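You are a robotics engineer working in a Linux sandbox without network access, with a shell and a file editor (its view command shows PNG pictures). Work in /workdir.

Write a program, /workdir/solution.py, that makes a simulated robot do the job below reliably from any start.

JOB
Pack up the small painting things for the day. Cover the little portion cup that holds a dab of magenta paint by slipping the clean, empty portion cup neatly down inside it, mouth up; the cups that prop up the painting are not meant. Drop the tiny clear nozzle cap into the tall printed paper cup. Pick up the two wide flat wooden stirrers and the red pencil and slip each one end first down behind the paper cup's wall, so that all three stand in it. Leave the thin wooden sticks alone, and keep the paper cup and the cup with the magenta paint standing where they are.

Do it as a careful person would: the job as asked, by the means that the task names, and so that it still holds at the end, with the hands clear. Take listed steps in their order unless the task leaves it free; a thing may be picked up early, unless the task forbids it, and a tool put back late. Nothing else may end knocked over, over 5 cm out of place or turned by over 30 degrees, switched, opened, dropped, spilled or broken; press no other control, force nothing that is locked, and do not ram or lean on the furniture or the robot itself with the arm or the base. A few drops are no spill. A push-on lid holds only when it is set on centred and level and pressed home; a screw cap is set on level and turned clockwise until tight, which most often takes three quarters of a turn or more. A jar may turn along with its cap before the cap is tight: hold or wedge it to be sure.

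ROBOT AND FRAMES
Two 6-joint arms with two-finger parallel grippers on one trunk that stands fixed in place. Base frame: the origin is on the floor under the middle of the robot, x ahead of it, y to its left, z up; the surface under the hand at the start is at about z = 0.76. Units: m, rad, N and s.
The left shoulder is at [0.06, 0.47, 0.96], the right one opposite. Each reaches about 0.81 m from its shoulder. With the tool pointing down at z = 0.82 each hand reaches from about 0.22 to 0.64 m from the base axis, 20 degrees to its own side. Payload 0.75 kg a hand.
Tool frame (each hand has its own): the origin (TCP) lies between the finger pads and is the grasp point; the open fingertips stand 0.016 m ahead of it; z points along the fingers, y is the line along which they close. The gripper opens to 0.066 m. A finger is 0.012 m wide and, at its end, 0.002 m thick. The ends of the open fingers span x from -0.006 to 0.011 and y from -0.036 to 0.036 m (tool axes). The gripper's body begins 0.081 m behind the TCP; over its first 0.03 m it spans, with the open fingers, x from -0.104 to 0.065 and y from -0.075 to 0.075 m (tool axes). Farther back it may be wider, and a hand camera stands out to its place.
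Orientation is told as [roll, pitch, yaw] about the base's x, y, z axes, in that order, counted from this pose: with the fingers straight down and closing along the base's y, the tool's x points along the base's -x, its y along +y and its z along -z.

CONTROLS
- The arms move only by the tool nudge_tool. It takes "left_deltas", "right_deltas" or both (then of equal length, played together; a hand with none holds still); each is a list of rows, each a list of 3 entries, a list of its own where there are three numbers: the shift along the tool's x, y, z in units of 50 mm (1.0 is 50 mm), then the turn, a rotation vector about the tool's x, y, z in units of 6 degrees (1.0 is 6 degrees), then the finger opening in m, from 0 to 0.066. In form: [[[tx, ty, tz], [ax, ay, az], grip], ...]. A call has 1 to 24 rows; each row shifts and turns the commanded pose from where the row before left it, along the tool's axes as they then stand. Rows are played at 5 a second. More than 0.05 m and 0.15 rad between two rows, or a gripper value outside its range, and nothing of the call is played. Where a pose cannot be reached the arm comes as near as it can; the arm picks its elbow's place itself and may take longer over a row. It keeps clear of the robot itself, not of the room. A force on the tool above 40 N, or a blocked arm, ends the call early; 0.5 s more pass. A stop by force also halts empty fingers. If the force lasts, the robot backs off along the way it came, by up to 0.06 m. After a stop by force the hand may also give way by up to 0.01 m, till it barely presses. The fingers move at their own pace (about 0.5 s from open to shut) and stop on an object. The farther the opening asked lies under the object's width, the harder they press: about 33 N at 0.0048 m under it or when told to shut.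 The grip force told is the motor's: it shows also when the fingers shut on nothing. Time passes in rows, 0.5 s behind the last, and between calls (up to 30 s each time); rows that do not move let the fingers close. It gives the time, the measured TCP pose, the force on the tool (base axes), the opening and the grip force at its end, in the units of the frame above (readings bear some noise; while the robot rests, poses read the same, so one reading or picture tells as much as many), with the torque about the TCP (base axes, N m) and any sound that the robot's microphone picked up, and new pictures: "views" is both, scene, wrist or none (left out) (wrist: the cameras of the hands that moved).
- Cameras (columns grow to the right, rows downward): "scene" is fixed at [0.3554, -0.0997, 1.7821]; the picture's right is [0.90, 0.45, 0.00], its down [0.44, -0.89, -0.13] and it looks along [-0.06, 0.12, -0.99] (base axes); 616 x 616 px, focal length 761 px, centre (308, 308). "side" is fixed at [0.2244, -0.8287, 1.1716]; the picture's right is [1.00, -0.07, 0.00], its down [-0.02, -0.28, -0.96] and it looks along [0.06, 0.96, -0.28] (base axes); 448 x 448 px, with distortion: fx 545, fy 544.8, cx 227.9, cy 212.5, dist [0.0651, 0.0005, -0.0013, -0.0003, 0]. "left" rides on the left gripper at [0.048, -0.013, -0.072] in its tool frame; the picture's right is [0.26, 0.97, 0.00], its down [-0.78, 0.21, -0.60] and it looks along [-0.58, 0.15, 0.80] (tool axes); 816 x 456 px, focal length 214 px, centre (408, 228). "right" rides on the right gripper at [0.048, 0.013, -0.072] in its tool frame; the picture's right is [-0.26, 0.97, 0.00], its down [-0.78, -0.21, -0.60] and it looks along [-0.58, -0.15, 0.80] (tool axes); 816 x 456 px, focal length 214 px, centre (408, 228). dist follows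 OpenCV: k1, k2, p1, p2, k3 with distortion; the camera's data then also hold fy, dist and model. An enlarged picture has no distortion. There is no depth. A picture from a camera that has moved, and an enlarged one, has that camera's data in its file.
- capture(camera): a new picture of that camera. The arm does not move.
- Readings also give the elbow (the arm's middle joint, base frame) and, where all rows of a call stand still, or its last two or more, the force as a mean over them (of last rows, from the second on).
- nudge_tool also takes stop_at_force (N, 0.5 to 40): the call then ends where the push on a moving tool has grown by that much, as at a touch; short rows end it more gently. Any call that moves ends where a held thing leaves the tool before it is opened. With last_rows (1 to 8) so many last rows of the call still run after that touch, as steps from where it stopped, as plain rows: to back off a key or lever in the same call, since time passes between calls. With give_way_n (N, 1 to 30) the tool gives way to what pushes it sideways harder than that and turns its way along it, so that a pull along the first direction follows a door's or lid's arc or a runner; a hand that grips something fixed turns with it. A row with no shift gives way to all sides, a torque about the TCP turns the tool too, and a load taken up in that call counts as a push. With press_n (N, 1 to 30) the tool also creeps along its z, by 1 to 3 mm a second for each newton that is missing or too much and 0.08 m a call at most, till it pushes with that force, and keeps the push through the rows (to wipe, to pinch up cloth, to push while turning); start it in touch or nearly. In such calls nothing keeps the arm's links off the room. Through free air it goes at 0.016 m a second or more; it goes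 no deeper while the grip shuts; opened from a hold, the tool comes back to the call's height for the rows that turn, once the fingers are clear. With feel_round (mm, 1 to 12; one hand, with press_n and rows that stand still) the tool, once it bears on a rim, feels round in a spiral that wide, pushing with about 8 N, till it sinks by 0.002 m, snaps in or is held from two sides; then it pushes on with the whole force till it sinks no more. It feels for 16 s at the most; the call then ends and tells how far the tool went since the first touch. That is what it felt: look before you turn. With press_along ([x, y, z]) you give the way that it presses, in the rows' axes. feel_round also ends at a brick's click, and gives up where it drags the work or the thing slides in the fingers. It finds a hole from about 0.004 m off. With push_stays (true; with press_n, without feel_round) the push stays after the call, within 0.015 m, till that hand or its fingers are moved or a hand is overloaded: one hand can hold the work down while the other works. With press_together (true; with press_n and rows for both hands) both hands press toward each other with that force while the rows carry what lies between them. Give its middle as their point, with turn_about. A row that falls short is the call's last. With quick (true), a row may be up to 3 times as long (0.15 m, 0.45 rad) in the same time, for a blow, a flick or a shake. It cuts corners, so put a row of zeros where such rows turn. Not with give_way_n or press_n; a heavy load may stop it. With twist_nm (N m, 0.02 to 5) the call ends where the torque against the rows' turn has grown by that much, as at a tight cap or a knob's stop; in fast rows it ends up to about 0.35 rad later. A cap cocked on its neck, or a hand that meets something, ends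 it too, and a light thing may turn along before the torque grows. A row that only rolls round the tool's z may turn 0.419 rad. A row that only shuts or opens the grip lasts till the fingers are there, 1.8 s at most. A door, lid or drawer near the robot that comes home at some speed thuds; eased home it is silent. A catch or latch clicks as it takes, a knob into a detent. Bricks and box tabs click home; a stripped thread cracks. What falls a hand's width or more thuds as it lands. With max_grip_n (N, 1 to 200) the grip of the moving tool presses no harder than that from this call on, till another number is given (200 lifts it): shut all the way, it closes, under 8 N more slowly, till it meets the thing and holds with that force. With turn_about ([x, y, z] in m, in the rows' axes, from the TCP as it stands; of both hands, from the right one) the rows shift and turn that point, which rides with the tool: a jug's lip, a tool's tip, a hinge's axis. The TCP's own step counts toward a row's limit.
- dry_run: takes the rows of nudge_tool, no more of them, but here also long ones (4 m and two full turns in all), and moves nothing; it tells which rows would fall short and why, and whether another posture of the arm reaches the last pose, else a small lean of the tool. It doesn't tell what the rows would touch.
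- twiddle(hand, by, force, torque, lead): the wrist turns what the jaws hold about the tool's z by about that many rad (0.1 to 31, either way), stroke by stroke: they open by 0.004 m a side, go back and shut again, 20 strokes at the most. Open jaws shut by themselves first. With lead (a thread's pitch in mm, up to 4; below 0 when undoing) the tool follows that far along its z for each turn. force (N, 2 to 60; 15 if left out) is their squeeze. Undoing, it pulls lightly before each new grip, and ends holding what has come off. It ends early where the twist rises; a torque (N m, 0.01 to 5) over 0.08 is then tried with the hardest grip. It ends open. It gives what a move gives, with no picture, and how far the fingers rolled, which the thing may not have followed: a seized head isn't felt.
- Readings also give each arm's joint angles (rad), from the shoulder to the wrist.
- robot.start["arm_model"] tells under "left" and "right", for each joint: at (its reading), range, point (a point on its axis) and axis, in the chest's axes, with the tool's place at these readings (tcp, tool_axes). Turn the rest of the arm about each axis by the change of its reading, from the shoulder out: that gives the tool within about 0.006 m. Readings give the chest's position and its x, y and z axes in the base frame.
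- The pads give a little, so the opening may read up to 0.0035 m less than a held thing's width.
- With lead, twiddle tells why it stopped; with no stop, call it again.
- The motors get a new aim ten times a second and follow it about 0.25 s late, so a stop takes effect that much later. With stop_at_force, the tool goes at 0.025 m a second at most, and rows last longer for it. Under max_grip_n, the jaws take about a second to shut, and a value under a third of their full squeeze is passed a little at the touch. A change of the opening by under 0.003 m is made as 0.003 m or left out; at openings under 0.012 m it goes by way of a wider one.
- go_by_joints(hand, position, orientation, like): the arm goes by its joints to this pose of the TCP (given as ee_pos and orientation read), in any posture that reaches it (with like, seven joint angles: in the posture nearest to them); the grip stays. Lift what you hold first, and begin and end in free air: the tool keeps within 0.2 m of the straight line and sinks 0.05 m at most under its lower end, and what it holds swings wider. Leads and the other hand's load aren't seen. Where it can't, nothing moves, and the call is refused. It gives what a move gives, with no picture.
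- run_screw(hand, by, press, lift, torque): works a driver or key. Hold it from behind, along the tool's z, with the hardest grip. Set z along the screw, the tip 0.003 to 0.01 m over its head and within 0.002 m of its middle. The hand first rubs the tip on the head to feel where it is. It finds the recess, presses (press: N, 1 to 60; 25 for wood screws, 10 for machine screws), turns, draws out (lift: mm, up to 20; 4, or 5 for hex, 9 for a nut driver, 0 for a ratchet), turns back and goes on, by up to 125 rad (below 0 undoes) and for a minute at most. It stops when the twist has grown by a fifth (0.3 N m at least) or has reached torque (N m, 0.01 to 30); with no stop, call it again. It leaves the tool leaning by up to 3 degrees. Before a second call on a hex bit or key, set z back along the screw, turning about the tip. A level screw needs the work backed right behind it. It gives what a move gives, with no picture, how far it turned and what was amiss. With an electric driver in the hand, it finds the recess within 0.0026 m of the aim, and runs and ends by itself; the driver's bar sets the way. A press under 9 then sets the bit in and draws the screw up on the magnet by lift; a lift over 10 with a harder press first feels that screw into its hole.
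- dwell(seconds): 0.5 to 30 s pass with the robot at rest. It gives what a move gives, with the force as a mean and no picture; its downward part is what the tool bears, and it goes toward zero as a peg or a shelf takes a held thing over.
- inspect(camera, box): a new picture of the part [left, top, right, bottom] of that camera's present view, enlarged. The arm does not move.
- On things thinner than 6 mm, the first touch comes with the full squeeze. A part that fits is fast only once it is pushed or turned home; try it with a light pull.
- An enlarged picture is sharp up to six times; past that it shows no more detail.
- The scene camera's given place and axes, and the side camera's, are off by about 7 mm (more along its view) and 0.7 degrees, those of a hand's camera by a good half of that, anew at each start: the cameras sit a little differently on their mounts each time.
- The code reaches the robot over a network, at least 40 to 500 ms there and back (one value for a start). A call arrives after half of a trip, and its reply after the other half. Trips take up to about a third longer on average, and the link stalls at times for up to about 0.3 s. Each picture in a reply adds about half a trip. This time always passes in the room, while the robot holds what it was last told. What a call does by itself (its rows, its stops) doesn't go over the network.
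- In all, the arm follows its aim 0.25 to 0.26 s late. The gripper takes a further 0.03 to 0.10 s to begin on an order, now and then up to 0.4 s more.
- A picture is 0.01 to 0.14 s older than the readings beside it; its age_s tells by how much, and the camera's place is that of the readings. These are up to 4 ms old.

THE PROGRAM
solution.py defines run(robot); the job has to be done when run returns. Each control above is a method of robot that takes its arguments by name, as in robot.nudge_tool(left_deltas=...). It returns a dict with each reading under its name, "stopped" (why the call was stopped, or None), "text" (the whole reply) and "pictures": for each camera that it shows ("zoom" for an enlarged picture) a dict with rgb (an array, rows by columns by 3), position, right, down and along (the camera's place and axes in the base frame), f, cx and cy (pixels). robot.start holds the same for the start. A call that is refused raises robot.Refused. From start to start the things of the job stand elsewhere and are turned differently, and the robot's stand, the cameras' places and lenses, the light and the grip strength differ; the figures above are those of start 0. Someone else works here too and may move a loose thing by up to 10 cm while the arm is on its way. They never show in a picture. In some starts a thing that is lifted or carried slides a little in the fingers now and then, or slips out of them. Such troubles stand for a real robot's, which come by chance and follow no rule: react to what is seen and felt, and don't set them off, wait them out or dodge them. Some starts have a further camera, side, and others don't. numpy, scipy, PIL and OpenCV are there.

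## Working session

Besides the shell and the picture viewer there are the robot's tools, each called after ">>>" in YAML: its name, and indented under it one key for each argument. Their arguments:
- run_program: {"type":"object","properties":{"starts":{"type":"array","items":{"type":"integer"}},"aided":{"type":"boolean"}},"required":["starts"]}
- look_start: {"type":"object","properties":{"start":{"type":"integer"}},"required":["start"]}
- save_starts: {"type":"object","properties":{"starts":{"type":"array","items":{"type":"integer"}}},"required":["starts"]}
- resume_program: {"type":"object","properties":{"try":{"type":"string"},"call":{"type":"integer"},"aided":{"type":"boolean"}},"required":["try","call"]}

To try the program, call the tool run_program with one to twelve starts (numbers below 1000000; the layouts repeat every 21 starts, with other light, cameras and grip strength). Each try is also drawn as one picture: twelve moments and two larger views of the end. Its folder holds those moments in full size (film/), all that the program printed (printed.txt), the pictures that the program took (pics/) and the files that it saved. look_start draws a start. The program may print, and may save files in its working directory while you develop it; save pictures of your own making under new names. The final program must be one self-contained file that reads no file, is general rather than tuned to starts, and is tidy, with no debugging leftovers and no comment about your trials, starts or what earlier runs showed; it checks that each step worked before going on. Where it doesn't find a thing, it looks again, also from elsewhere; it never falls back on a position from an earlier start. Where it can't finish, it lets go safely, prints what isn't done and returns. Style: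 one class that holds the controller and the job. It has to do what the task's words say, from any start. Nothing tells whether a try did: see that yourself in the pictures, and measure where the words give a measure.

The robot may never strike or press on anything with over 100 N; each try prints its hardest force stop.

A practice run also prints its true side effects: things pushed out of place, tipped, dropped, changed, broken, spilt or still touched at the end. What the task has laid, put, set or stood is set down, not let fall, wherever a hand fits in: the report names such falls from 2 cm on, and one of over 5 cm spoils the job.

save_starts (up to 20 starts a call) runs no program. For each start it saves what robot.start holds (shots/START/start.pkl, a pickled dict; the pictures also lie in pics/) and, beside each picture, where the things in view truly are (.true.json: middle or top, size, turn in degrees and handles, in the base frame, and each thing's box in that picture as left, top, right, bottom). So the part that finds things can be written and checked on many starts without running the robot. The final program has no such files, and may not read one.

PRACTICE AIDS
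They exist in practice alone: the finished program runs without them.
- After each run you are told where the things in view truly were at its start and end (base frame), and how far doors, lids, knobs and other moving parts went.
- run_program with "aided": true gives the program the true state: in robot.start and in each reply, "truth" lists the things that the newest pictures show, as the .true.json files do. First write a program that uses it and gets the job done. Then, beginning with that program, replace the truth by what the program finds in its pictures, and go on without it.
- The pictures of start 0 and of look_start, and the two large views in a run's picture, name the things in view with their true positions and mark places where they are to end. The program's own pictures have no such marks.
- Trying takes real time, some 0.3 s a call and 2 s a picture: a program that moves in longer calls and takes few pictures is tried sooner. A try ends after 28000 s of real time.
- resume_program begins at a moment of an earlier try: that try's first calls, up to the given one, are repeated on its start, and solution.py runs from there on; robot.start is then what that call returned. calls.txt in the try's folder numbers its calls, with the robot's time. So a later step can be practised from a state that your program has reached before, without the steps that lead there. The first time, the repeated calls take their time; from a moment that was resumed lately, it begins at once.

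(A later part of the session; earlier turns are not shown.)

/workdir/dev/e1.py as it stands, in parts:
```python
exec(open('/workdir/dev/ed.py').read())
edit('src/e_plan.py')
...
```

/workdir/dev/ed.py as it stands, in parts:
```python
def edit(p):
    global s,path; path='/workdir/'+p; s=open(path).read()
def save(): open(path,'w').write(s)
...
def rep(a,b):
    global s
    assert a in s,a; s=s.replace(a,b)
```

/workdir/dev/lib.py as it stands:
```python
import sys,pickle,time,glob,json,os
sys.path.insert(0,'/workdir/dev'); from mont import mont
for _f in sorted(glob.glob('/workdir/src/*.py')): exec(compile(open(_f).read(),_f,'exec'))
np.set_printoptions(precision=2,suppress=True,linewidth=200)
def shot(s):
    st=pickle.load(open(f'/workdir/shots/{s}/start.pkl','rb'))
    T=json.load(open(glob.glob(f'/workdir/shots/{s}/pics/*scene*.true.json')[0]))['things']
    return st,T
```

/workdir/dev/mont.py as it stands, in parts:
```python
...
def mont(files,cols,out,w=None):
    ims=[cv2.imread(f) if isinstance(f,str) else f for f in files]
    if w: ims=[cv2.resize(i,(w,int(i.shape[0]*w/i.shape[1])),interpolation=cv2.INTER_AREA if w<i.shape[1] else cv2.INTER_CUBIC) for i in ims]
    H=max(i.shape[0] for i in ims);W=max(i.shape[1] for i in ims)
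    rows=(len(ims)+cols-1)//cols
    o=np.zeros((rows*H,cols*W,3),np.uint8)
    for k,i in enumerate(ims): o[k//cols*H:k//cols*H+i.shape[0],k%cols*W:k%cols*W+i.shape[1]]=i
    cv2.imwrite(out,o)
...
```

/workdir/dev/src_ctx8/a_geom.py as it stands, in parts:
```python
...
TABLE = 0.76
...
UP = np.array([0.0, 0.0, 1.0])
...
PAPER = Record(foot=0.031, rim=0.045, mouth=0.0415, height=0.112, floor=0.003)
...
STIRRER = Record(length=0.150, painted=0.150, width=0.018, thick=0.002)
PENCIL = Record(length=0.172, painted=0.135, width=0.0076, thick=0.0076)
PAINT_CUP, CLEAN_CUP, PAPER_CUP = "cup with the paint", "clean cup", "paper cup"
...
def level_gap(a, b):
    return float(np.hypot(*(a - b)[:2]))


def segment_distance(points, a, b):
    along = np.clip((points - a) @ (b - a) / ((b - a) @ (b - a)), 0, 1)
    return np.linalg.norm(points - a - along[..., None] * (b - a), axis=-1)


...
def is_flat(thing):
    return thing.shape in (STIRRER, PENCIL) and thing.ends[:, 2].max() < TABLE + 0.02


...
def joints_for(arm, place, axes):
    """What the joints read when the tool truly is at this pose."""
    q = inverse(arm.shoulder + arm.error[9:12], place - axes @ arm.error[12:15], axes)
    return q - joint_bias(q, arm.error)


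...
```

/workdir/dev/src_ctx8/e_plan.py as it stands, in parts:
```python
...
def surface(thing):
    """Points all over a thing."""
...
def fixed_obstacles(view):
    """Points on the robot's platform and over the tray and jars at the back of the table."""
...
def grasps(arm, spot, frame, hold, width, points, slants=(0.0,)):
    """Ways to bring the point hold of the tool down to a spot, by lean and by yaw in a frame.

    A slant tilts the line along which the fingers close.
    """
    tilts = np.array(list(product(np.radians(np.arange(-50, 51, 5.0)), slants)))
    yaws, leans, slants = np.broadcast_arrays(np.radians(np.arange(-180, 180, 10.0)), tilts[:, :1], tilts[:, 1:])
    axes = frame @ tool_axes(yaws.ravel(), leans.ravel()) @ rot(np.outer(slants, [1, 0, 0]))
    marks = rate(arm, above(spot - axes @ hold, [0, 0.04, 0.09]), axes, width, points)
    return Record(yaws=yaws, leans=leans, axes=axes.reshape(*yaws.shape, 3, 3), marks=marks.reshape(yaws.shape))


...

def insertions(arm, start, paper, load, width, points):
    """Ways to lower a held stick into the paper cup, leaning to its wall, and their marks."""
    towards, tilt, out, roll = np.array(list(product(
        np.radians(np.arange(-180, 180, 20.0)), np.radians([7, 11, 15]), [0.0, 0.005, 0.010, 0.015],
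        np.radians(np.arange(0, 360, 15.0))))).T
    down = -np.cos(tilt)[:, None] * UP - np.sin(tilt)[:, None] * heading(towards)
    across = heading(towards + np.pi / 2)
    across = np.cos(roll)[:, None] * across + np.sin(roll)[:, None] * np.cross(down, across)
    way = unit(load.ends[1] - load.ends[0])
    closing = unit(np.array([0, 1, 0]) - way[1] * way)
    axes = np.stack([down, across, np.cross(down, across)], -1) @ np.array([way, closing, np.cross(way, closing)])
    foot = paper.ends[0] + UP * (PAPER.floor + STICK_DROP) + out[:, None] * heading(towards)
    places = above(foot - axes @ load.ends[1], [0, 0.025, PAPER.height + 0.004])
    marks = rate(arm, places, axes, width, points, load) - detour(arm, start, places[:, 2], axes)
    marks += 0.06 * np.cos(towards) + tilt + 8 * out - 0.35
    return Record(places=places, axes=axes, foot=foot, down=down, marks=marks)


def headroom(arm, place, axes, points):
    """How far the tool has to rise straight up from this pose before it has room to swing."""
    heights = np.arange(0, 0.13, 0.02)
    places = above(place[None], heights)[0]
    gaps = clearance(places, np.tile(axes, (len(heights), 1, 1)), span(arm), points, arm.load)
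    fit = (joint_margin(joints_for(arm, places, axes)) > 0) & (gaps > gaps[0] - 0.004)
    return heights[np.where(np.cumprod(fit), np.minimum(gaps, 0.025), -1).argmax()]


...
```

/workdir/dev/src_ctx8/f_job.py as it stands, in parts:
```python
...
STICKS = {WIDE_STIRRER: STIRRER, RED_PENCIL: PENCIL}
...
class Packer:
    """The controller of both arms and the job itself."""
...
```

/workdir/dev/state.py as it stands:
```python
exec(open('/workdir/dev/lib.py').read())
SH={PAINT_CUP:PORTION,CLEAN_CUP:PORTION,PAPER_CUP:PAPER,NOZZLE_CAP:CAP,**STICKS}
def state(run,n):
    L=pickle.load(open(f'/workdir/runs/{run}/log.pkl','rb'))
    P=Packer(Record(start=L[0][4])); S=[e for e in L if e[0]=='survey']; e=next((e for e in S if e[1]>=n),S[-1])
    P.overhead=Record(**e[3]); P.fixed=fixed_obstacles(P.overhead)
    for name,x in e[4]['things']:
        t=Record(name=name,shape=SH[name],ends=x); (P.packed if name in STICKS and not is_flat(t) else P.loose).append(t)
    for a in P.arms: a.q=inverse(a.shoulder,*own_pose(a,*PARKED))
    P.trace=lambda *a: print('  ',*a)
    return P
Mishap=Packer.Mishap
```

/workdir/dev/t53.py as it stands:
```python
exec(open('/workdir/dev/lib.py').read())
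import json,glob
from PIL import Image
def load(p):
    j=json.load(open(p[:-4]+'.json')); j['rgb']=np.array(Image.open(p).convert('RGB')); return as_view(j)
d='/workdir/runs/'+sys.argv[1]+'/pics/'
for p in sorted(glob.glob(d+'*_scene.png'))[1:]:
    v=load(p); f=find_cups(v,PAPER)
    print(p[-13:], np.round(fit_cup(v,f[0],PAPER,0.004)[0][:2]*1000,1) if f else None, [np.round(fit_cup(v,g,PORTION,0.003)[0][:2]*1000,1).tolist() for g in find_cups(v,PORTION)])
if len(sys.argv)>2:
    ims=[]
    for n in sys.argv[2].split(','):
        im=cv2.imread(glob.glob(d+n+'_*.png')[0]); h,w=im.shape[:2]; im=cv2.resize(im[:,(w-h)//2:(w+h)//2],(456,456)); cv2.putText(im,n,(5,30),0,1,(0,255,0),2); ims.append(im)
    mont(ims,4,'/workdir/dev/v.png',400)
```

View /workdir/dev/v.png

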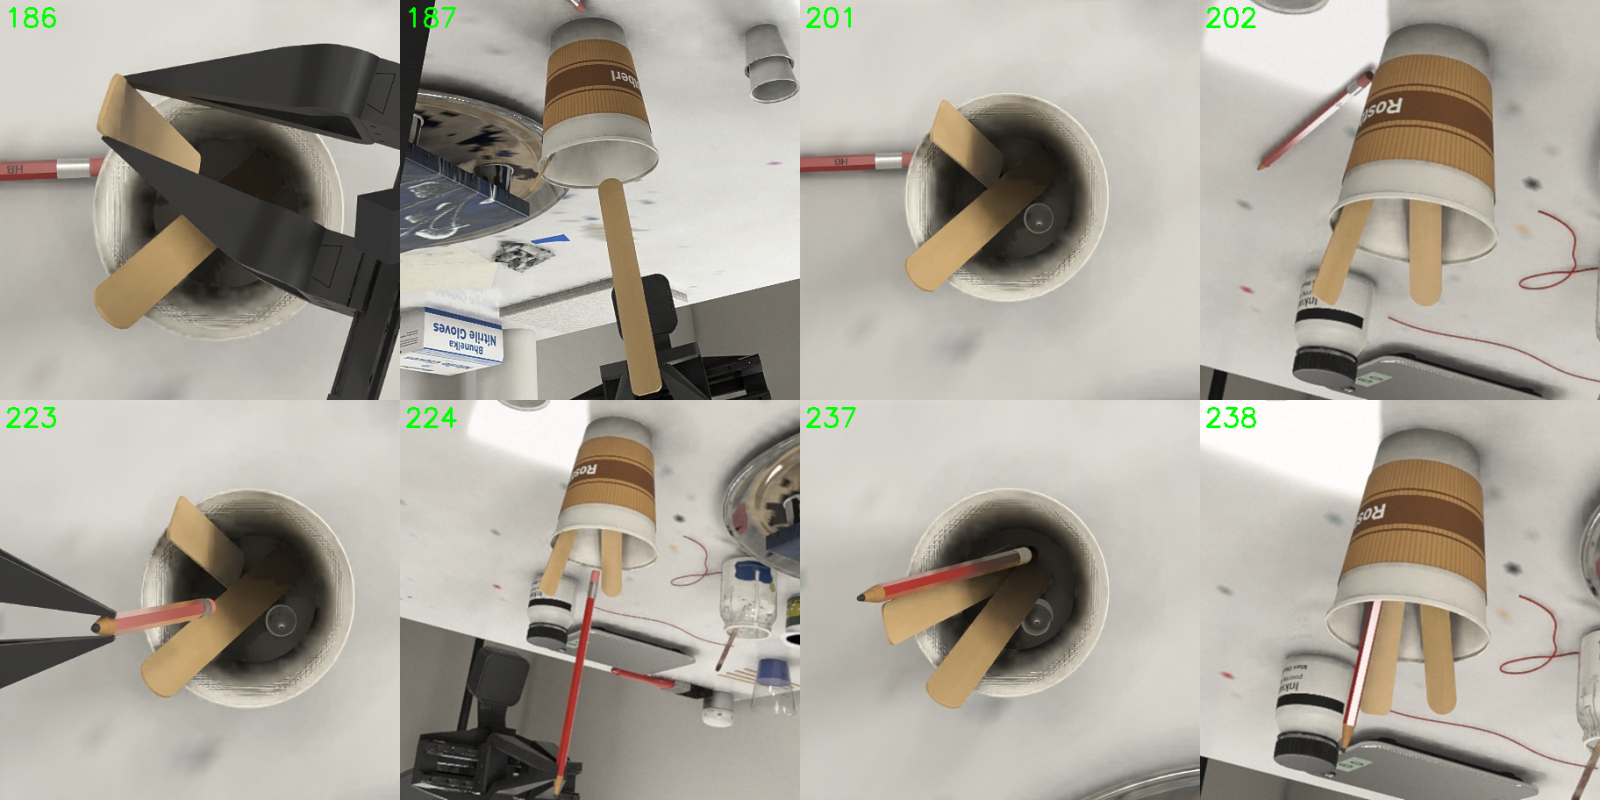

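```bash
cd /workdir; python3 - <<'E'
import cv2,sys,json
sys.path.insert(0,'dev'); from mont import mont
d='runs/035_start1001/'
ims=[]
for f in ('pics/199_scene.png','pics/235_scene.png','film/11_417s.png'):
    im=cv2.imread(d+f); print(im.shape); ims.append(cv2.resize(im[420:600,190:370],(456,456),interpolation=cv2.INTER_CUBIC))
for f in ('pics/203_zoom.png','pics/239_zoom.png','pics/238_zoom.png'):
    im=cv2.imread(d+f); h,w=im.shape[:2]; ims.append(im[:,(w-h)//2:(w+h)//2])
mont(ims,3,'dev/v.png',420)
print(open(d+'pics/235_scene.json').read()[:500])
E
```

```text
(616, 616, 3)
(616, 616, 3)
(400, 640, 3)Traceback (most recent call last):
  File "<stdin>", line 6, in <module>
cv2.error: OpenCV(4.12.0) /io/opencv/modules/imgproc/src/resize.cpp:4208: error: (-215:Assertion failed) !ssize.empty() in function 'resize'
```

```bash
cd /workdir; python3 - <<'E'
import cv2,sys,json
sys.path.insert(0,'dev'); from mont import mont
d='runs/035_start1001/'
ims=[]
for f in ('pics/199_scene.png','pics/235_scene.png'):
    im=cv2.imread(d+f); ims.append(cv2.resize(im[420:600,190:370],(456,456),interpolation=cv2.INTER_CUBIC))
im=cv2.imread(d+'film/11_417s.png')[:,120:520]; im=cv2.resize(im,(616,616),interpolation=cv2.INTER_CUBIC); ims.append(cv2.resize(im[420:600,190:370],(456,456),interpolation=cv2.INTER_CUBIC))
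for f in ('pics/203_zoom.png','pics/239_zoom.png','pics/238_zoom.png'):
    im=cv2.imread(d+f); h,w=im.shape[:2]; ims.append(im[:,(w-h)//2:(w+h)//2])
mont(ims,3,'dev/v.png',420)
print(open(d+'pics/235_scene.json').read()[:500])
E
```

```text
{"position": [0.478, 0.0255, 1.7774], "right": [0.0459, 0.9989, 0.0], "down": [0.9741, -0.0447, -0.2218], "along": [-0.2216, 0.0102, -0.9751], "f": 846.2, "cx": 308.0, "cy": 308.0, "age_s": 0.045}
```

View /workdir/dev/v.png

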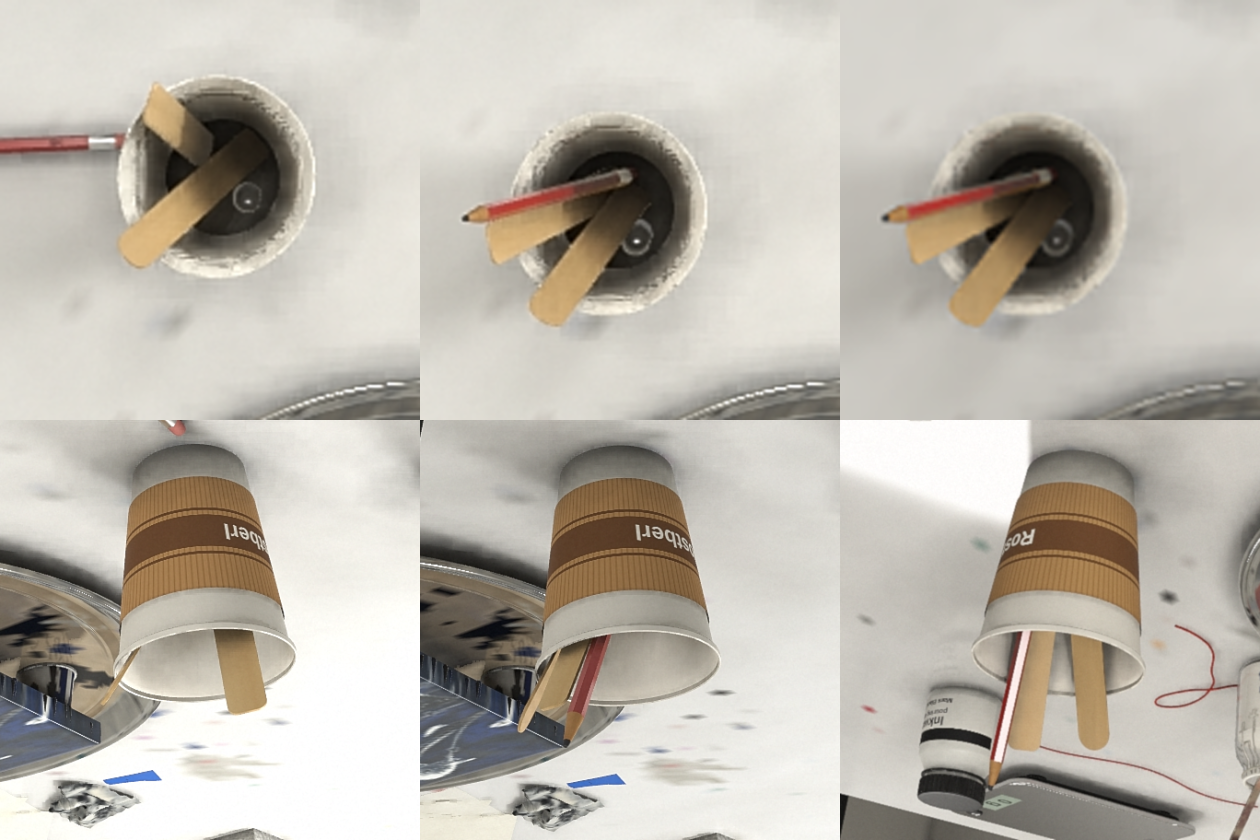

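```bash
cd /workdir; cat > dev/t54.py <<'E'
exec(open('/workdir/dev/state.py').read())
R=[]
for d in sorted(sum((glob.glob(f'/workdir/runs/{p}*') for p in sys.argv[1:]),[])):
    if not os.path.exists(d+'/log.pkl'): continue
    L=pickle.load(open(d+'/log.pkl','rb')); S=[e for e in L if e[0]=='survey']
    for e in L:
        if e[0]=='trace' and e[2]=='in' and e[4]['load'] is not None and np.linalg.norm(np.diff(e[4]['load'],axis=0))>0.1:
            a=[s for s in S if s[1]<e[1]][-1]; b=[s for s in S if s[1]>e[1]][0]
            pa,pb=([x for n,x in s[4]['things'] if n==PAPER_CUP][0][0] for s in (a,b))
            ends=e[4]['place']+e[4]['load']@e[4]['axes'].T; length=np.linalg.norm(ends[1]-ends[0])
            ins=[Record(name=n,shape=SH[n],ends=x) for n,x in a[4]['things'] if n in STICKS and x[:,2].max()>TABLE+0.05]
            path=ends[1]+np.outer(np.arange(0,0.12,0.002),UP)
            dist=min([np.linalg.norm(path[:,None]-surface(t),axis=-1).min() for t in ins],default=1)
            axis=min([segment_distance(path,*t.ends).min() for t in ins],default=1)
            body=min([segment_distance(np.linspace(*ends,40),*t.ends).min() for t in ins],default=1)
            R.append((d[14:],e[1],length>0.16,len(ins),level_gap(pa,pb)*1000,axis*1000,body*1000))
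    pickle.dump(dict(start=L[0][4],S=[(s[1],s[4]['things']) for s in S],H=[(e[1],{k:v for k,v in e[4].items()}) for e in L if e[0]=='held'],I=[(e[1],e[4]) for e in L if e[0]=='trace' and e[2]=='in']),open(d+'/small.pkl','wb'))
pickle.dump(R,open('/tmp/ins.pkl','wb'))
A=np.array([r[2:] for r in R],float)
for k in (0,1,2):
    B=A[A[:,1]==k]; print('in cup',k,len(B),'shift pct',np.percentile(B[:,2],[50,90,100]),'tip path to axis',np.percentile(B[:,3],[0,10,25,50]),'body',np.percentile(B[:,4],[0,10,25,50]))
for r in sorted(R,key=lambda r:-r[4])[:12]: print(r[:4],np.round(r[4:],1))
E
time python3 dev/t54.py 026 027 028 029 034
```

```text
in cup 0 60 shift pct [0.49 1.52 4.39] tip path to axis [1000. 1000. 1000. 1000.] body [1000. 1000. 1000. 1000.]
in cup 1 60 shift pct [ 0.43  2.66 10.28] tip path to axis [11.47 17.59 20.88 27.32] body [10.7  17.87 20.85 27.69]
in cup 2 60 shift pct [0.52 2.36 5.73] tip path to axis [ 8.86 14.68 18.07 21.49] body [12.   14.82 18.07 21.43]
('028_start69', 175, np.False_, 1) [10.3 12.4 18.7]
('029_start79', 224, np.True_, 2) [ 5.7 29.5 34.3]
('026_start40', 137, np.False_, 0) [   4.4 1000.  1000. ]
('034_start89', 171, np.False_, 1) [ 4.1 20.3 20.3]
('028_start65', 223, np.True_, 2) [ 4.  26.8 26.8]
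('028_start71', 213, np.True_, 2) [ 3.7 19.5 19.5]
('026_start44', 206, np.False_, 1) [ 3.6 25.8 25.8]
('034_start94', 216, np.True_, 2) [ 3.5  8.9 18.8]
('027_start55', 169, np.False_, 1) [ 3.4 19.9 19.9]
('027_start61', 181, np.False_, 1) [ 3.4 33.5 33.5]
('034_start89', 134, np.False_, 0) [   3.4 1000.  1000. ]
('028_start65', 185, np.False_, 1) [ 3.3 20.1 20.1]
real	0m8.370s
user	0m2.021s
sys	0m3.887s
```

```bash
cd /workdir; cat > dev/t55.py <<'E'
exec(open('/workdir/dev/state.py').read())
cv2.setNumThreads(1)
import re
src=open('/workdir/src/e_plan.py').read(); src=src[src.index('def insertions'):src.index('def headroom')]
def variant(outs=None,tip=0,room=0.006,tilts=None):
    s=src
    if outs: s=s.replace('[0.0, 0.005, 0.010, 0.015]',repr(outs))
    if tilts: s=s.replace('[7, 11, 15]',repr(tilts))
    s=s.replace('    return Record(',f'''    base = marks.copy()
    inside = points[np.hypot(*(points - paper.ends[0]).T[:2]) < PAPER.foot - 0.001]
    if len(inside):
        gap = np.linalg.norm((foot[:, None] - inside)[..., :2], axis=-1).min(1)
        marks -= {tip} * np.maximum(1 - gap / (load.shape.width / 2 + {room}), 0)
    return Record(base=base, ''')
    g=dict(globals()); exec(s,g); return g['insertions']
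V=dict(old=variant(),tip=variant(tip=1.0),tip20=variant([0.0,0.007,0.014,0.020],1.0),tip20t=variant([0.0,0.007,0.014,0.020],1.0,tilts=[3,7,11,15]))
part=int(sys.argv[1]); R=[]
for d in sorted(glob.glob('/workdir/runs/0*/small.pkl'))[part::2]:
    D=pickle.load(open(d,'rb')); P=Packer(Record(start=D['start'])); P.fixed=fixed_obstacles(P.overhead)
    for n,e in D['I']:
        if e['load'] is None or np.linalg.norm(np.diff(e['load'],axis=0))<0.1: continue
        things=[s for s in D['S'] if s[0]<n][-1][1]; things=[Record(name=a,shape=SH[a],ends=x) for a,x in things]
        ins=[t for t in things if t.name in STICKS and not is_flat(t)]
        if not ins: continue
        paper=[t for t in things if t.name==PAPER_CUP][0]; shape=PENCIL if np.linalg.norm(np.diff(e['load'],axis=0))>0.16 else STIRRER
        arm=[a for a in P.arms if a.name==e['arm']][0]; load=Record(ends=e['load'],shape=shape)
        pts=np.vstack([P.fixed]+[surface(t) for t in things if not is_flat(t)]); row=[]
        for k,f in V.items():
            w=f(arm,joints_for(arm,e['place']+UP*0.1,e['axes']),paper,load,shape.width+0.016,pts); b=w.marks.argmax()
            path=w.foot[b]+np.outer(np.arange(0,0.12,0.002),UP); body=w.foot[b]-np.outer(np.linspace(0,shape.length,40),w.down[b])
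            row.append([w.base[b],min(segment_distance(path,*t.ends).min() for t in ins)*1000,min(segment_distance(body,*t.ends).min() for t in ins)*1000,level_gap(w.foot[b],paper.ends[0])*1000])
        R.append((len(ins),row))
pickle.dump((list(V),R),open(f'/tmp/v{part}.pkl','wb'))
E
export OMP_NUM_THREADS=1 OPENBLAS_NUM_THREADS=1; time (python3 dev/t55.py 0 & python3 dev/t55.py 1; wait)
cat > dev/t56.py <<'E'
import pickle,numpy as np
np.set_printoptions(precision=2,suppress=True,linewidth=200)
(N,A),(_,B)=(pickle.load(open(f'/tmp/v{p}.pkl','rb')) for p in (0,1)); R=A+B
for k in (1,2):
    X=np.array([r for n,r in R if n==k]); print('in cup',k,len(X))
    for i,n in enumerate(N): print(f'  {n:8}','mark',np.percentile(X[:,i,0],[0,10,50]),'tip',np.percentile(X[:,i,1],[0,5,10,25,50]),'body',np.percentile(X[:,i,2],[0,10,50]),'out',X[:,i,3].mean().round(1))
E
python3 dev/t56.py
```

```text
in cup 1 60
  old      mark [-1.03 -0.92 -0.6 ] tip [12.78 15.38 17.72 20.79 25.78] body [12.74 18.57 26.06] out 12.5
  tip      mark [-1.08 -0.93 -0.6 ] tip [12.78 15.45 17.9  21.31 26.91] body [12.74 18.15 27.34] out 13.2
  tip20    mark [-1.07 -0.8  -0.59] tip [16.39 19.93 20.82 25.08 28.91] body [16.39 21.35 28.91] out 16.4
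  tip20t   mark [-1.07 -0.77 -0.54] tip [16.39 19.95 21.35 25.47 29.34] body [16.39 22.15 29.69] out 16.8
in cup 2 60
  old      mark [-1.45 -1.   -0.77] tip [ 8.71 13.55 15.61 17.37 21.  ] body [13.19 15.71 21.12] out 12.9
  tip      mark [-1.6  -1.16 -0.77] tip [13.19 13.79 15.89 17.51 22.22] body [ 2.61 15.89 22.22] out 13.2
  tip20    mark [-1.23 -1.   -0.73] tip [15.78 16.96 17.7  19.64 23.39] body [15.78 17.59 23.72] out 17.0
  tip20t   mark [-1.24 -0.96 -0.72] tip [15.78 16.96 17.29 19.04 23.31] body [15.78 17.7  23.39] out 16.9
real	4m22.654s
user	7m0.788s
sys	0m5.436s
```

```bash
cd /workdir; cp solution.py dev/final_035.py; python3 - <<'E'
exec(open('dev/ed.py').read())
edit('src/e_plan.py')
rep('''    """Ways to lower a held stick into the paper cup, leaning to its wall, and their marks."""
''','''    """Ways to lower a held stick into the paper cup, leaning to its wall, and their marks.

    The tip is to pass what is in the cup, for coming down on that would shove the cup aside.
    """
''')
rep('[0.0, 0.005, 0.010, 0.015]','[0.0, 0.007, 0.014, 0.020]')
rep('''    marks += 0.06 * np.cos(towards) + tilt + 8 * out - 0.35
''','''    inside = points[np.hypot(*(points - paper.ends[0]).T[:2]) < PAPER.foot - 0.001]
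    passing = np.linalg.norm((foot[:, None] - inside)[..., :2], axis=-1).min(1, initial=1)
    marks -= np.maximum(1 - passing / (load.shape.width / 2 + 0.006), 0)
    marks += 0.06 * np.cos(towards) + tilt + 8 * out - 0.35
''')
save()
E
ls runs/035_start1011/pics | grep png | sed -n 28,48p | tr '\n' ' '
```

```text
047_zoom.png 053_left.png 054_zoom.png 056_zoom.png 064_scene.png 065_zoom.png 072_left.png 074_zoom.png 083_zoom.png 084_zoom.png 090_zoom.png 098_zoom.png 106_zoom.png 108_zoom.png 114_zoom.png 120_scene.png 121_zoom.png 126_right.png 127_zoom.png 129_zoom.png 137_zoom.png 
```

```bash
cd /workdir; python3 dev/t53.py 035_start1011 072,074,083,084,090,098,106,114 >/dev/null; sed -n 58,102p runs/035_start1011/calls.txt | awk '{printf "%s:%s:%s ",$1,$2,substr($4,1,4)}'
```

```text
58:119.2:nudg 59:119.3:capt 60:122.7:nudg 61:122.7:insp 62:125.0:nudg 63:127.2:nudg 64:129.2:nudg 65:131.8:nudg 66:134.8:nudg 67:136.4:nudg 68:136.5:insp 69:136.7:insp 70:140.6:nudg 71:141.6:nudg 72:142.6:nudg 73:143.6:nudg 74:143.7:insp 75:146.3:nudg 76:147.3:nudg 77:148.3:nudg 78:149.3:nudg 79:150.3:nudg 80:151.3:nudg 81:151.3:insp 82:154.1:nudg 83:155.0:nudg 84:156.0:nudg 85:157.0:nudg 86:158.0:nudg 87:159.0:nudg 88:159.1:insp 89:161.8:nudg 90:161.9:insp 91:165.3:nudg 92:166.7:nudg 93:168.5:nudg 94:170.7:nudg 95:170.8:insp 96:173.2:nudg 97:176.8:nudg 98:180.2:nudg 99:181.0:go_b 100:181.1:capt 101:184.1:insp 102:187.0:nudg 
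```

View /workdir/dev/v.png

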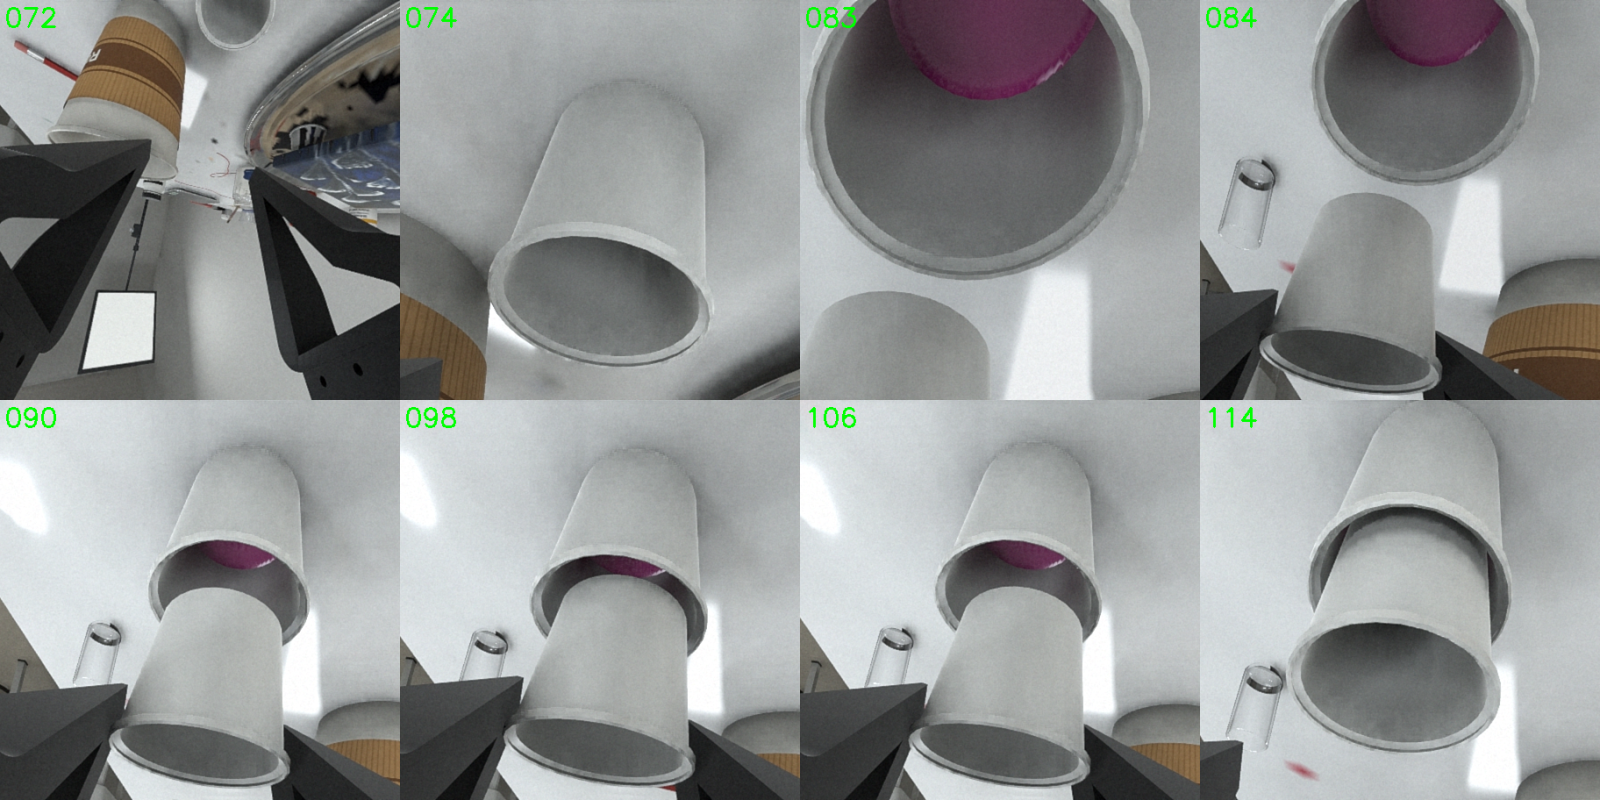

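```bash
cd /workdir; python3 dev/final.py; mkdir -p dev/src_ctx8b; cp src/*.py dev/src_ctx8b/; md5sum solution.py
```

```text
unused var pose self
unused var holds self
unused var hand_view self
1881 lines; no docstring: ['score', 'score', 'misses', '__init__']
2e7867a51ac504bc21b74e1408e06830  solution.py
```

>>> run_program:
  starts: [1012,1013,1014,1015,1016,1017,1018,1019,1020,1021,1022,1023]

```text
start 1012: the program ran to its end; ended at 573 s after 283 calls; force stops 0; side effects: none; picture: runs/036_start1012/film.png
truly, at the start (base frame, m): clean portion cup middle [0.432, 0.032, 0.777], turned 34.0 degrees; clean portion cup middle [0.35, 0.04, 0.777], turned -90.0 degrees; nozzle cap middle [0.35, -0.124, 0.775], turned -96.0 degrees; paper cup middle [0.454, -0.079, 0.816], turned 180.0 degrees; wide stirrer middle [0.45, 0.17, 0.761], turned 0.0 degrees; wide stirrer middle [0.394, 0.133, 0.761], turned -11.0 degrees; pencil middle [0.454, -0.168, 0.764], turned 20.0 degrees
truly, at the end (base frame, m): clean portion cup middle [0.35, 0.041, 0.799], turned 4.0 degrees; clean portion cup middle [0.35, 0.04, 0.777], turned -90.0 degrees; nozzle cap middle [0.466, -0.076, 0.78], turned -90.0 degrees; paper cup middle [0.454, -0.079, 0.816], turned 177.0 degrees; wide stirrer middle [0.463, -0.07, 0.83], turned -115.0 degrees; wide stirrer middle [0.461, -0.066, 0.83], turned -109.0 degrees; pencil middle [0.452, -0.062, 0.842], turned -113.0 degrees; lid middle [0.6, -0.45, 0.842], turned -90.0 degrees; black paint tub middle [0.6, -0.45, 0.803], turned -90.0 degrees
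Setback: the clean cup is not where it was.
Setback: the left arm stopped: stopped in row 17 (left hand): the held thing left the tool; the commanded pose is now the measured one.
Setback: the pencil does not stay put in the fingers.
Setback: the pencil does not stay put in the fingers.

start 1013: the program ran to its end; ended at 538 s after 256 calls; force stops 0; side effects: none; picture: runs/036_start1013/film.png
truly, at the start (base frame, m): clean portion cup middle [0.419, 0.045, 0.777], turned 53.0 degrees; clean portion cup middle [0.311, 0.052, 0.777], turned 178.0 degrees; nozzle cap middle [0.275, -0.076, 0.775], turned -3.0 degrees; paper cup middle [0.42, -0.06, 0.816], turned -90.0 degrees; wide stirrer middle [0.419, 0.173, 0.761], turned -7.0 degrees; wide stirrer middle [0.34, 0.12, 0.761], turned 0.0 degrees; pencil middle [0.4, -0.19, 0.764], turned -90.0 degrees
truly, at the end (base frame, m): clean portion cup middle [0.311, 0.051, 0.799], turned 53.0 degrees; clean portion cup middle [0.311, 0.051, 0.777], turned 178.0 degrees; nozzle cap middle [0.417, -0.045, 0.78], turned -40.0 degrees; paper cup middle [0.42, -0.06, 0.816], turned -90.0 degrees; wide stirrer middle [0.387, -0.063, 0.839], turned -177.0 degrees; wide stirrer middle [0.423, -0.088, 0.84], turned -109.0 degrees; pencil middle [0.394, -0.083, 0.85], turned -151.0 degrees; lid middle [0.55, -0.45, 0.842], turned -90.0 degrees; black paint tub middle [0.55, -0.45, 0.803], turned -90.0 degrees
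Setback: the wide stirrer is not where it was.
Setback: no free way for the right arm.

start 1014: the program ran to its end; ended at 410 s after 211 calls; force stops 0; side effects: none; picture: runs/036_start1014/film.png
truly, at the start (base frame, m): clean portion cup middle [0.442, -0.007, 0.777], turned -54.0 degrees; clean portion cup middle [0.337, 0.005, 0.777], turned 97.0 degrees; nozzle cap middle [0.295, -0.18, 0.775], turned -62.0 degrees; paper cup middle [0.421, -0.106, 0.816], turned 6.0 degrees; wide stirrer middle [0.43, 0.136, 0.761], turned 177.0 degrees; wide stirrer middle [0.39, 0.07, 0.761], turned 0.0 degrees; pencil middle [0.461, -0.22, 0.764], turned 25.0 degrees; lid middle [0.6, -0.5, 0.842], turned -90.0 degrees; small riser cup middle [0.676, -0.095, 0.78], turned -90.0 degrees
truly, at the end (base frame, m): clean portion cup middle [0.335, 0.007, 0.799], turned -46.0 degrees; clean portion cup middle [0.336, 0.007, 0.777], turned 98.0 degrees; nozzle cap middle [0.431, -0.09, 0.78], turned -71.0 degrees; paper cup middle [0.421, -0.106, 0.816], turned 6.0 degrees; wide stirrer middle [0.407, -0.12, 0.832], turned -133.0 degrees; wide stirrer middle [0.392, -0.089, 0.839], turned -19.0 degrees; pencil middle [0.436, -0.137, 0.85], turned -57.0 degrees; lid middle [0.6, -0.5, 0.842], turned -90.0 degrees; black paint tub middle [0.6, -0.5, 0.803], turned -90.0 degrees

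start 1015: the program ran to its end; ended at 517 s after 238 calls; force stops 0; side effects: none; picture: runs/036_start1015/film.png
truly, at the start (base frame, m): clean portion cup middle [0.449, 0.108, 0.777], turned -45.0 degrees; clean portion cup middle [0.35, 0.09, 0.777], turned -90.0 degrees; nozzle cap middle [0.332, -0.063, 0.775], turned 32.0 degrees; paper cup middle [0.476, 0.007, 0.816], turned 2.0 degrees; wide stirrer middle [0.45, 0.22, 0.761], turned 0.0 degrees; wide stirrer middle [0.39, 0.17, 0.761], turned 0.0 degrees; pencil middle [0.469, -0.138, 0.764], turned 70.0 degrees; small riser cup middle [0.679, 0.153, 0.78], turned -90.0 degrees
truly, at the end (base frame, m): clean portion cup middle [0.348, 0.09, 0.799], turned -8.0 degrees; clean portion cup middle [0.348, 0.089, 0.777], turned -90.0 degrees; nozzle cap middle [0.485, -0.006, 0.78], turned 59.0 degrees; paper cup middle [0.473, 0.004, 0.816], turned 1.0 degrees; wide stirrer middle [0.451, -0.016, 0.839], turned 49.0 degrees; wide stirrer middle [0.467, 0.027, 0.839], turned 99.0 degrees; pencil middle [0.444, 0.014, 0.849], turned -15.0 degrees; lid middle [0.6, -0.4, 0.842], turned -90.0 degrees; black paint tub middle [0.6, -0.4, 0.803], turned -90.0 degrees
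Setback: the clean cup is not where it was.
Setback: the right arm stopped: stopped in row 8 (right hand): the held thing left the tool; the commanded pose is now the measured one.

start 1016: the program ran to its end; ended at 477 s after 220 calls; force stops 0; side effects: none; picture: runs/036_start1016/film.png
truly, at the start (base frame, m): clean portion cup middle [0.46, 0.039, 0.777], turned 37.0 degrees; clean portion cup middle [0.333, 0.06, 0.777], turned -8.0 degrees; nozzle cap middle [0.322, -0.161, 0.775], turned 153.0 degrees; paper cup middle [0.47, -0.06, 0.816], turned -90.0 degrees; wide stirrer middle [0.448, 0.19, 0.761], turned 165.0 degrees; wide stirrer middle [0.39, 0.12, 0.761], turned 0.0 degrees; pencil middle [0.45, -0.19, 0.764], turned -90.0 degrees
truly, at the end (base frame, m): clean portion cup middle [0.333, 0.06, 0.799], turned 37.0 degrees; clean portion cup middle [0.333, 0.061, 0.777], turned -8.0 degrees; nozzle cap middle [0.479, -0.044, 0.78], turned 150.0 degrees; paper cup middle [0.47, -0.06, 0.816], turned -90.0 degrees; wide stirrer middle [0.443, -0.048, 0.84], turned 177.0 degrees; wide stirrer middle [0.481, -0.074, 0.832], turned -52.0 degrees; pencil middle [0.501, -0.047, 0.85], turned 16.0 degrees; lid middle [0.6, -0.45, 0.842], turned -90.0 degrees; black paint tub middle [0.6, -0.45, 0.803], turned -90.0 degrees
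Setback: the wide stirrer is not where it was.

start 1017: the program ran to its end; ended at 507 s after 229 calls; force stops 0; side effects: none; picture: runs/036_start1017/film.png
truly, at the start (base frame, m): clean portion cup middle [0.384, 0.042, 0.777], turned 137.0 degrees; clean portion cup middle [0.29, 0.026, 0.777], turned 24.0 degrees; nozzle cap middle [0.238, -0.091, 0.775], turned 147.0 degrees; paper cup middle [0.42, -0.06, 0.816], turned -90.0 degrees; wide stirrer middle [0.4, 0.17, 0.761], turned 0.0 degrees; wide stirrer middle [0.34, 0.12, 0.761], turned 0.0 degrees; pencil middle [0.4, -0.199, 0.764], turned 144.0 degrees; small riser cup middle [0.629, 0.103, 0.78], turned -90.0 degrees; small riser cup middle [0.626, -0.045, 0.78], turned -90.0 degrees; lid middle [0.55, -0.45, 0.842], turned -90.0 degrees; stir stick middle [0.691, -0.22, 0.824], turned -99.0 degrees
truly, at the end (base frame, m): clean portion cup middle [0.291, 0.026, 0.799], turned 137.0 degrees; clean portion cup middle [0.291, 0.027, 0.777], turned 24.0 degrees; nozzle cap middle [0.433, -0.053, 0.78], turned -1.0 degrees; paper cup middle [0.42, -0.06, 0.816], turned -90.0 degrees; wide stirrer middle [0.405, -0.083, 0.84], turned -120.0 degrees; wide stirrer middle [0.445, -0.075, 0.837], turned 0.0 degrees; pencil middle [0.418, -0.026, 0.85], turned -83.0 degrees; lid middle [0.55, -0.45, 0.842], turned -90.0 degrees; black paint tub middle [0.55, -0.45, 0.803], turned -90.0 degrees
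Setback: the fingers missed the nozzle cap.

start 1018: the program ran to its end; ended at 437 s after 220 calls; force stops 0; side effects: none; picture: runs/036_start1018/film.png
truly, at the start (base frame, m): clean portion cup middle [0.449, -0.014, 0.777], turned 147.0 degrees; clean portion cup middle [0.358, 0.003, 0.777], turned -89.0 degrees; nozzle cap middle [0.299, -0.151, 0.775], turned 160.0 degrees; paper cup middle [0.47, -0.11, 0.816], turned -90.0 degrees; wide stirrer middle [0.456, 0.133, 0.761], turned -179.0 degrees; wide stirrer middle [0.383, 0.063, 0.761], turned 178.0 degrees; pencil middle [0.45, -0.24, 0.764], turned -90.0 degrees
truly, at the end (base frame, m): clean portion cup middle [0.358, 0.003, 0.799], turned 165.0 degrees; clean portion cup middle [0.357, 0.003, 0.777], turned -89.0 degrees; nozzle cap middle [0.482, -0.098, 0.78], turned 172.0 degrees; paper cup middle [0.47, -0.11, 0.816], turned -90.0 degrees; wide stirrer middle [0.497, -0.119, 0.84], turned -13.0 degrees; wide stirrer middle [0.449, -0.089, 0.838], turned 155.0 degrees; pencil middle [0.486, -0.136, 0.848], turned -55.0 degrees; lid middle [0.6, -0.5, 0.842], turned -90.0 degrees; black paint tub middle [0.6, -0.5, 0.803], turned -90.0 degrees
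Setback: the pencil is not where it was.

start 1019: the program ran to its end; ended at 456 s after 215 calls; force stops 0; side effects: none; picture: runs/036_start1019/film.png
truly, at the start (base frame, m): clean portion cup middle [0.438, 0.036, 0.777], turned 88.0 degrees; clean portion cup middle [0.345, 0.044, 0.777], turned 108.0 degrees; nozzle cap middle [0.392, -0.133, 0.775], turned 16.0 degrees; paper cup middle [0.46, -0.047, 0.816], turned 1.0 degrees; wide stirrer middle [0.45, 0.17, 0.761], turned 0.0 degrees; wide stirrer middle [0.401, 0.113, 0.761], turned 168.0 degrees; pencil middle [0.45, -0.19, 0.764], turned -90.0 degrees
truly, at the end (base frame, m): clean portion cup middle [0.345, 0.044, 0.799], turned 88.0 degrees; clean portion cup middle [0.345, 0.044, 0.777], turned 108.0 degrees; nozzle cap middle [0.474, -0.039, 0.78], turned 83.0 degrees; paper cup middle [0.46, -0.047, 0.816], turned 1.0 degrees; wide stirrer middle [0.434, -0.049, 0.839], turned 12.0 degrees; wide stirrer middle [0.46, -0.017, 0.838], turned 51.0 degrees; pencil middle [0.486, -0.069, 0.85], turned -39.0 degrees; lid middle [0.6, -0.45, 0.842], turned -90.0 degrees; black paint tub middle [0.6, -0.45, 0.803], turned -90.0 degrees
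Setback: the nozzle cap is not where it was.

start 1020: the program ran to its end; ended at 469 s after 202 calls; force stops 0; side effects: none; picture: runs/036_start1020/film.png
truly, at the start (base frame, m): clean portion cup middle [0.445, 0.096, 0.777], turned 117.0 degrees; clean portion cup middle [0.334, 0.083, 0.777], turned -37.0 degrees; nozzle cap middle [0.328, -0.038, 0.775], turned -127.0 degrees; paper cup middle [0.47, -0.01, 0.816], turned -90.0 degrees; wide stirrer middle [0.45, 0.22, 0.761], turned 0.0 degrees; wide stirrer middle [0.372, 0.161, 0.761], turned 14.0 degrees; pencil middle [0.45, -0.14, 0.764], turned -90.0 degrees; small riser cup middle [0.679, 0.153, 0.78], turned -90.0 degrees
truly, at the end (base frame, m): clean portion cup middle [0.334, 0.083, 0.799], turned 117.0 degrees; clean portion cup middle [0.334, 0.083, 0.777], turned -37.0 degrees; nozzle cap middle [0.465, -0.015, 0.772], turned 144.0 degrees; paper cup middle [0.471, -0.011, 0.816], turned -90.0 degrees; wide stirrer middle [0.491, -0.033, 0.839], turned 127.0 degrees; wide stirrer middle [0.501, -0.006, 0.838], turned -3.0 degrees; pencil middle [0.453, 0.018, 0.85], turned 119.0 degrees; lid middle [0.6, -0.4, 0.842], turned -90.0 degrees; black paint tub middle [0.6, -0.4, 0.803], turned -90.0 degrees

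start 1021: the program ran to its end; ended at 431 s after 219 calls; force stops 0; side effects: none; picture: runs/036_start1021/film.png
truly, at the start (base frame, m): clean portion cup middle [0.45, 0.1, 0.777], turned -90.0 degrees; clean portion cup middle [0.383, 0.102, 0.777], turned 40.0 degrees; nozzle cap middle [0.334, 0.013, 0.775], turned 11.0 degrees; paper cup middle [0.463, 0.002, 0.816], turned -19.0 degrees; wide stirrer middle [0.45, 0.22, 0.761], turned 0.0 degrees; wide stirrer middle [0.39, 0.17, 0.761], turned 0.0 degrees; pencil middle [0.454, -0.117, 0.764], turned 164.0 degrees
truly, at the end (base frame, m): clean portion cup middle [0.382, 0.106, 0.799], turned -123.0 degrees; clean portion cup middle [0.382, 0.106, 0.777], turned 43.0 degrees; nozzle cap middle [0.456, 0.006, 0.772], turned 66.0 degrees; paper cup middle [0.463, 0.002, 0.816], turned -19.0 degrees; wide stirrer middle [0.477, 0.03, 0.839], turned -117.0 degrees; wide stirrer middle [0.491, -0.003, 0.837], turned 21.0 degrees; pencil middle [0.432, -0.011, 0.851], turned -161.0 degrees; lid middle [0.6, -0.4, 0.842], turned -90.0 degrees; black paint tub middle [0.6, -0.4, 0.803], turned -90.0 degrees
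Setback: the clean cup is not where it was.

start 1022: the program ran to its end; ended at 457 s after 202 calls; force stops 0; side effects: none; picture: runs/036_start1022/film.png
truly, at the start (base frame, m): clean portion cup middle [0.435, 0.08, 0.777], turned -65.0 degrees; clean portion cup middle [0.348, 0.071, 0.777], turned 60.0 degrees; nozzle cap middle [0.29, 0.042, 0.775], turned -154.0 degrees; paper cup middle [0.47, -0.01, 0.816], turned -90.0 degrees; wide stirrer middle [0.45, 0.22, 0.761], turned 0.0 degrees; wide stirrer middle [0.392, 0.167, 0.761], turned -163.0 degrees; pencil middle [0.45, -0.14, 0.764], turned -90.0 degrees
truly, at the end (base frame, m): clean portion cup middle [0.348, 0.072, 0.799], turned -64.0 degrees; clean portion cup middle [0.348, 0.072, 0.777], turned 60.0 degrees; nozzle cap middle [0.48, 0.001, 0.78], turned -167.0 degrees; paper cup middle [0.47, -0.01, 0.816], turned -90.0 degrees; wide stirrer middle [0.444, -0.021, 0.839], turned 20.0 degrees; wide stirrer middle [0.48, -0.025, 0.832], turned -51.0 degrees; pencil middle [0.436, -0.003, 0.851], turned 154.0 degrees; lid middle [0.6, -0.4, 0.842], turned -90.0 degrees; black paint tub middle [0.6, -0.4, 0.803], turned -90.0 degrees

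start 1023: the program ran to its end; ended at 505 s after 248 calls; force stops 0; side effects: none; picture: runs/036_start1023/film.png
truly, at the start (base frame, m): clean portion cup middle [0.45, 0.05, 0.777], turned -90.0 degrees; clean portion cup middle [0.377, 0.054, 0.777], turned 85.0 degrees; nozzle cap middle [0.339, -0.027, 0.775], turned -110.0 degrees; paper cup middle [0.456, -0.044, 0.816], turned -23.0 degrees; wide stirrer middle [0.45, 0.17, 0.761], turned 0.0 degrees; wide stirrer middle [0.39, 0.12, 0.761], turned 0.0 degrees; pencil middle [0.472, -0.206, 0.764], turned -42.0 degrees; small riser cup middle [0.679, 0.103, 0.78], turned -90.0 degrees
truly, at the end (base frame, m): clean portion cup middle [0.377, 0.054, 0.799], turned -89.0 degrees; clean portion cup middle [0.377, 0.054, 0.777], turned 85.0 degrees; nozzle cap middle [0.472, -0.04, 0.78], turned -82.0 degrees; paper cup middle [0.456, -0.044, 0.816], turned -23.0 degrees; wide stirrer middle [0.433, -0.031, 0.839], turned -32.0 degrees; wide stirrer middle [0.456, -0.011, 0.838], turned -75.0 degrees; pencil middle [0.462, -0.074, 0.848], turned -79.0 degrees; lid middle [0.6, -0.45, 0.842], turned -90.0 degrees; black paint tub middle [0.6, -0.45, 0.803], turned -90.0 degrees
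Setback: the wide stirrer is not where it was.
```

```bash
cd /workdir; for s in 1012 1013 1017; do echo $s; ls runs/036_start$s/pics | grep png | sed -n '28,$p' | sed 's/.png//;s/_zoom/z/;s/_scene/S/;s/_left/L/;s/_right/R/' | tr '\n' ' '; echo; done
```

```text
1012
047z 053L 054z 056z 064S 065z 071L 072z 074z 083z 084z 087z 092z 098z 104S 105z 110R 111z 113z 119z 126z 131S 132z 136L 137z 139z 153z 154z 165S 166z 167z 168z 169z 173L 174z 176z 194S 195z 196z 197z 198z 200R 201z 204z 217z 218z 221z 222z 224z 225z 235S 236z 237z 238z 239z 242R 243z 245z 258z 259z 263z 264z 267z 268z 279S 280z 281z 282z 283z 285R 286z 288z 300z 301z 304z 305z 316S 317z 318z 319z 320z 
1013
045z 048R 049z 052S 053z 059L 060z 062z 072z 073z 081z 084z 090z 096S 097z 102R 103z 105z 113z 121z 126S 127z 131L 132z 134z 153z 154z 166S 167z 168z 169z 170z 174L 175z 177z 184S 185z 186z 187z 188z 191L 193z 195z 208z 209z 221S 222z 223z 224z 225z 227R 228z 231z 250S 251z 252z 253z 254z 257R 258z 261z 277z 278z 289S 290z 291z 292z 293z 
1017
049z 055L 056z 058z 067z 068z 073z 081z 087z 094S 095z 096z 101R 102z 105z 114S 115z 116z 117z 122R 123z 126z 134z 142z 147S 148z 152L 153z 155z 170z 171z 183S 184z 185z 186z 187z 191L 192z 194z 213z 214z 225S 226z 227z 228z 229z 233R 234z 236z 249z 250z 261S 262z 263z 264z 265z 
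```

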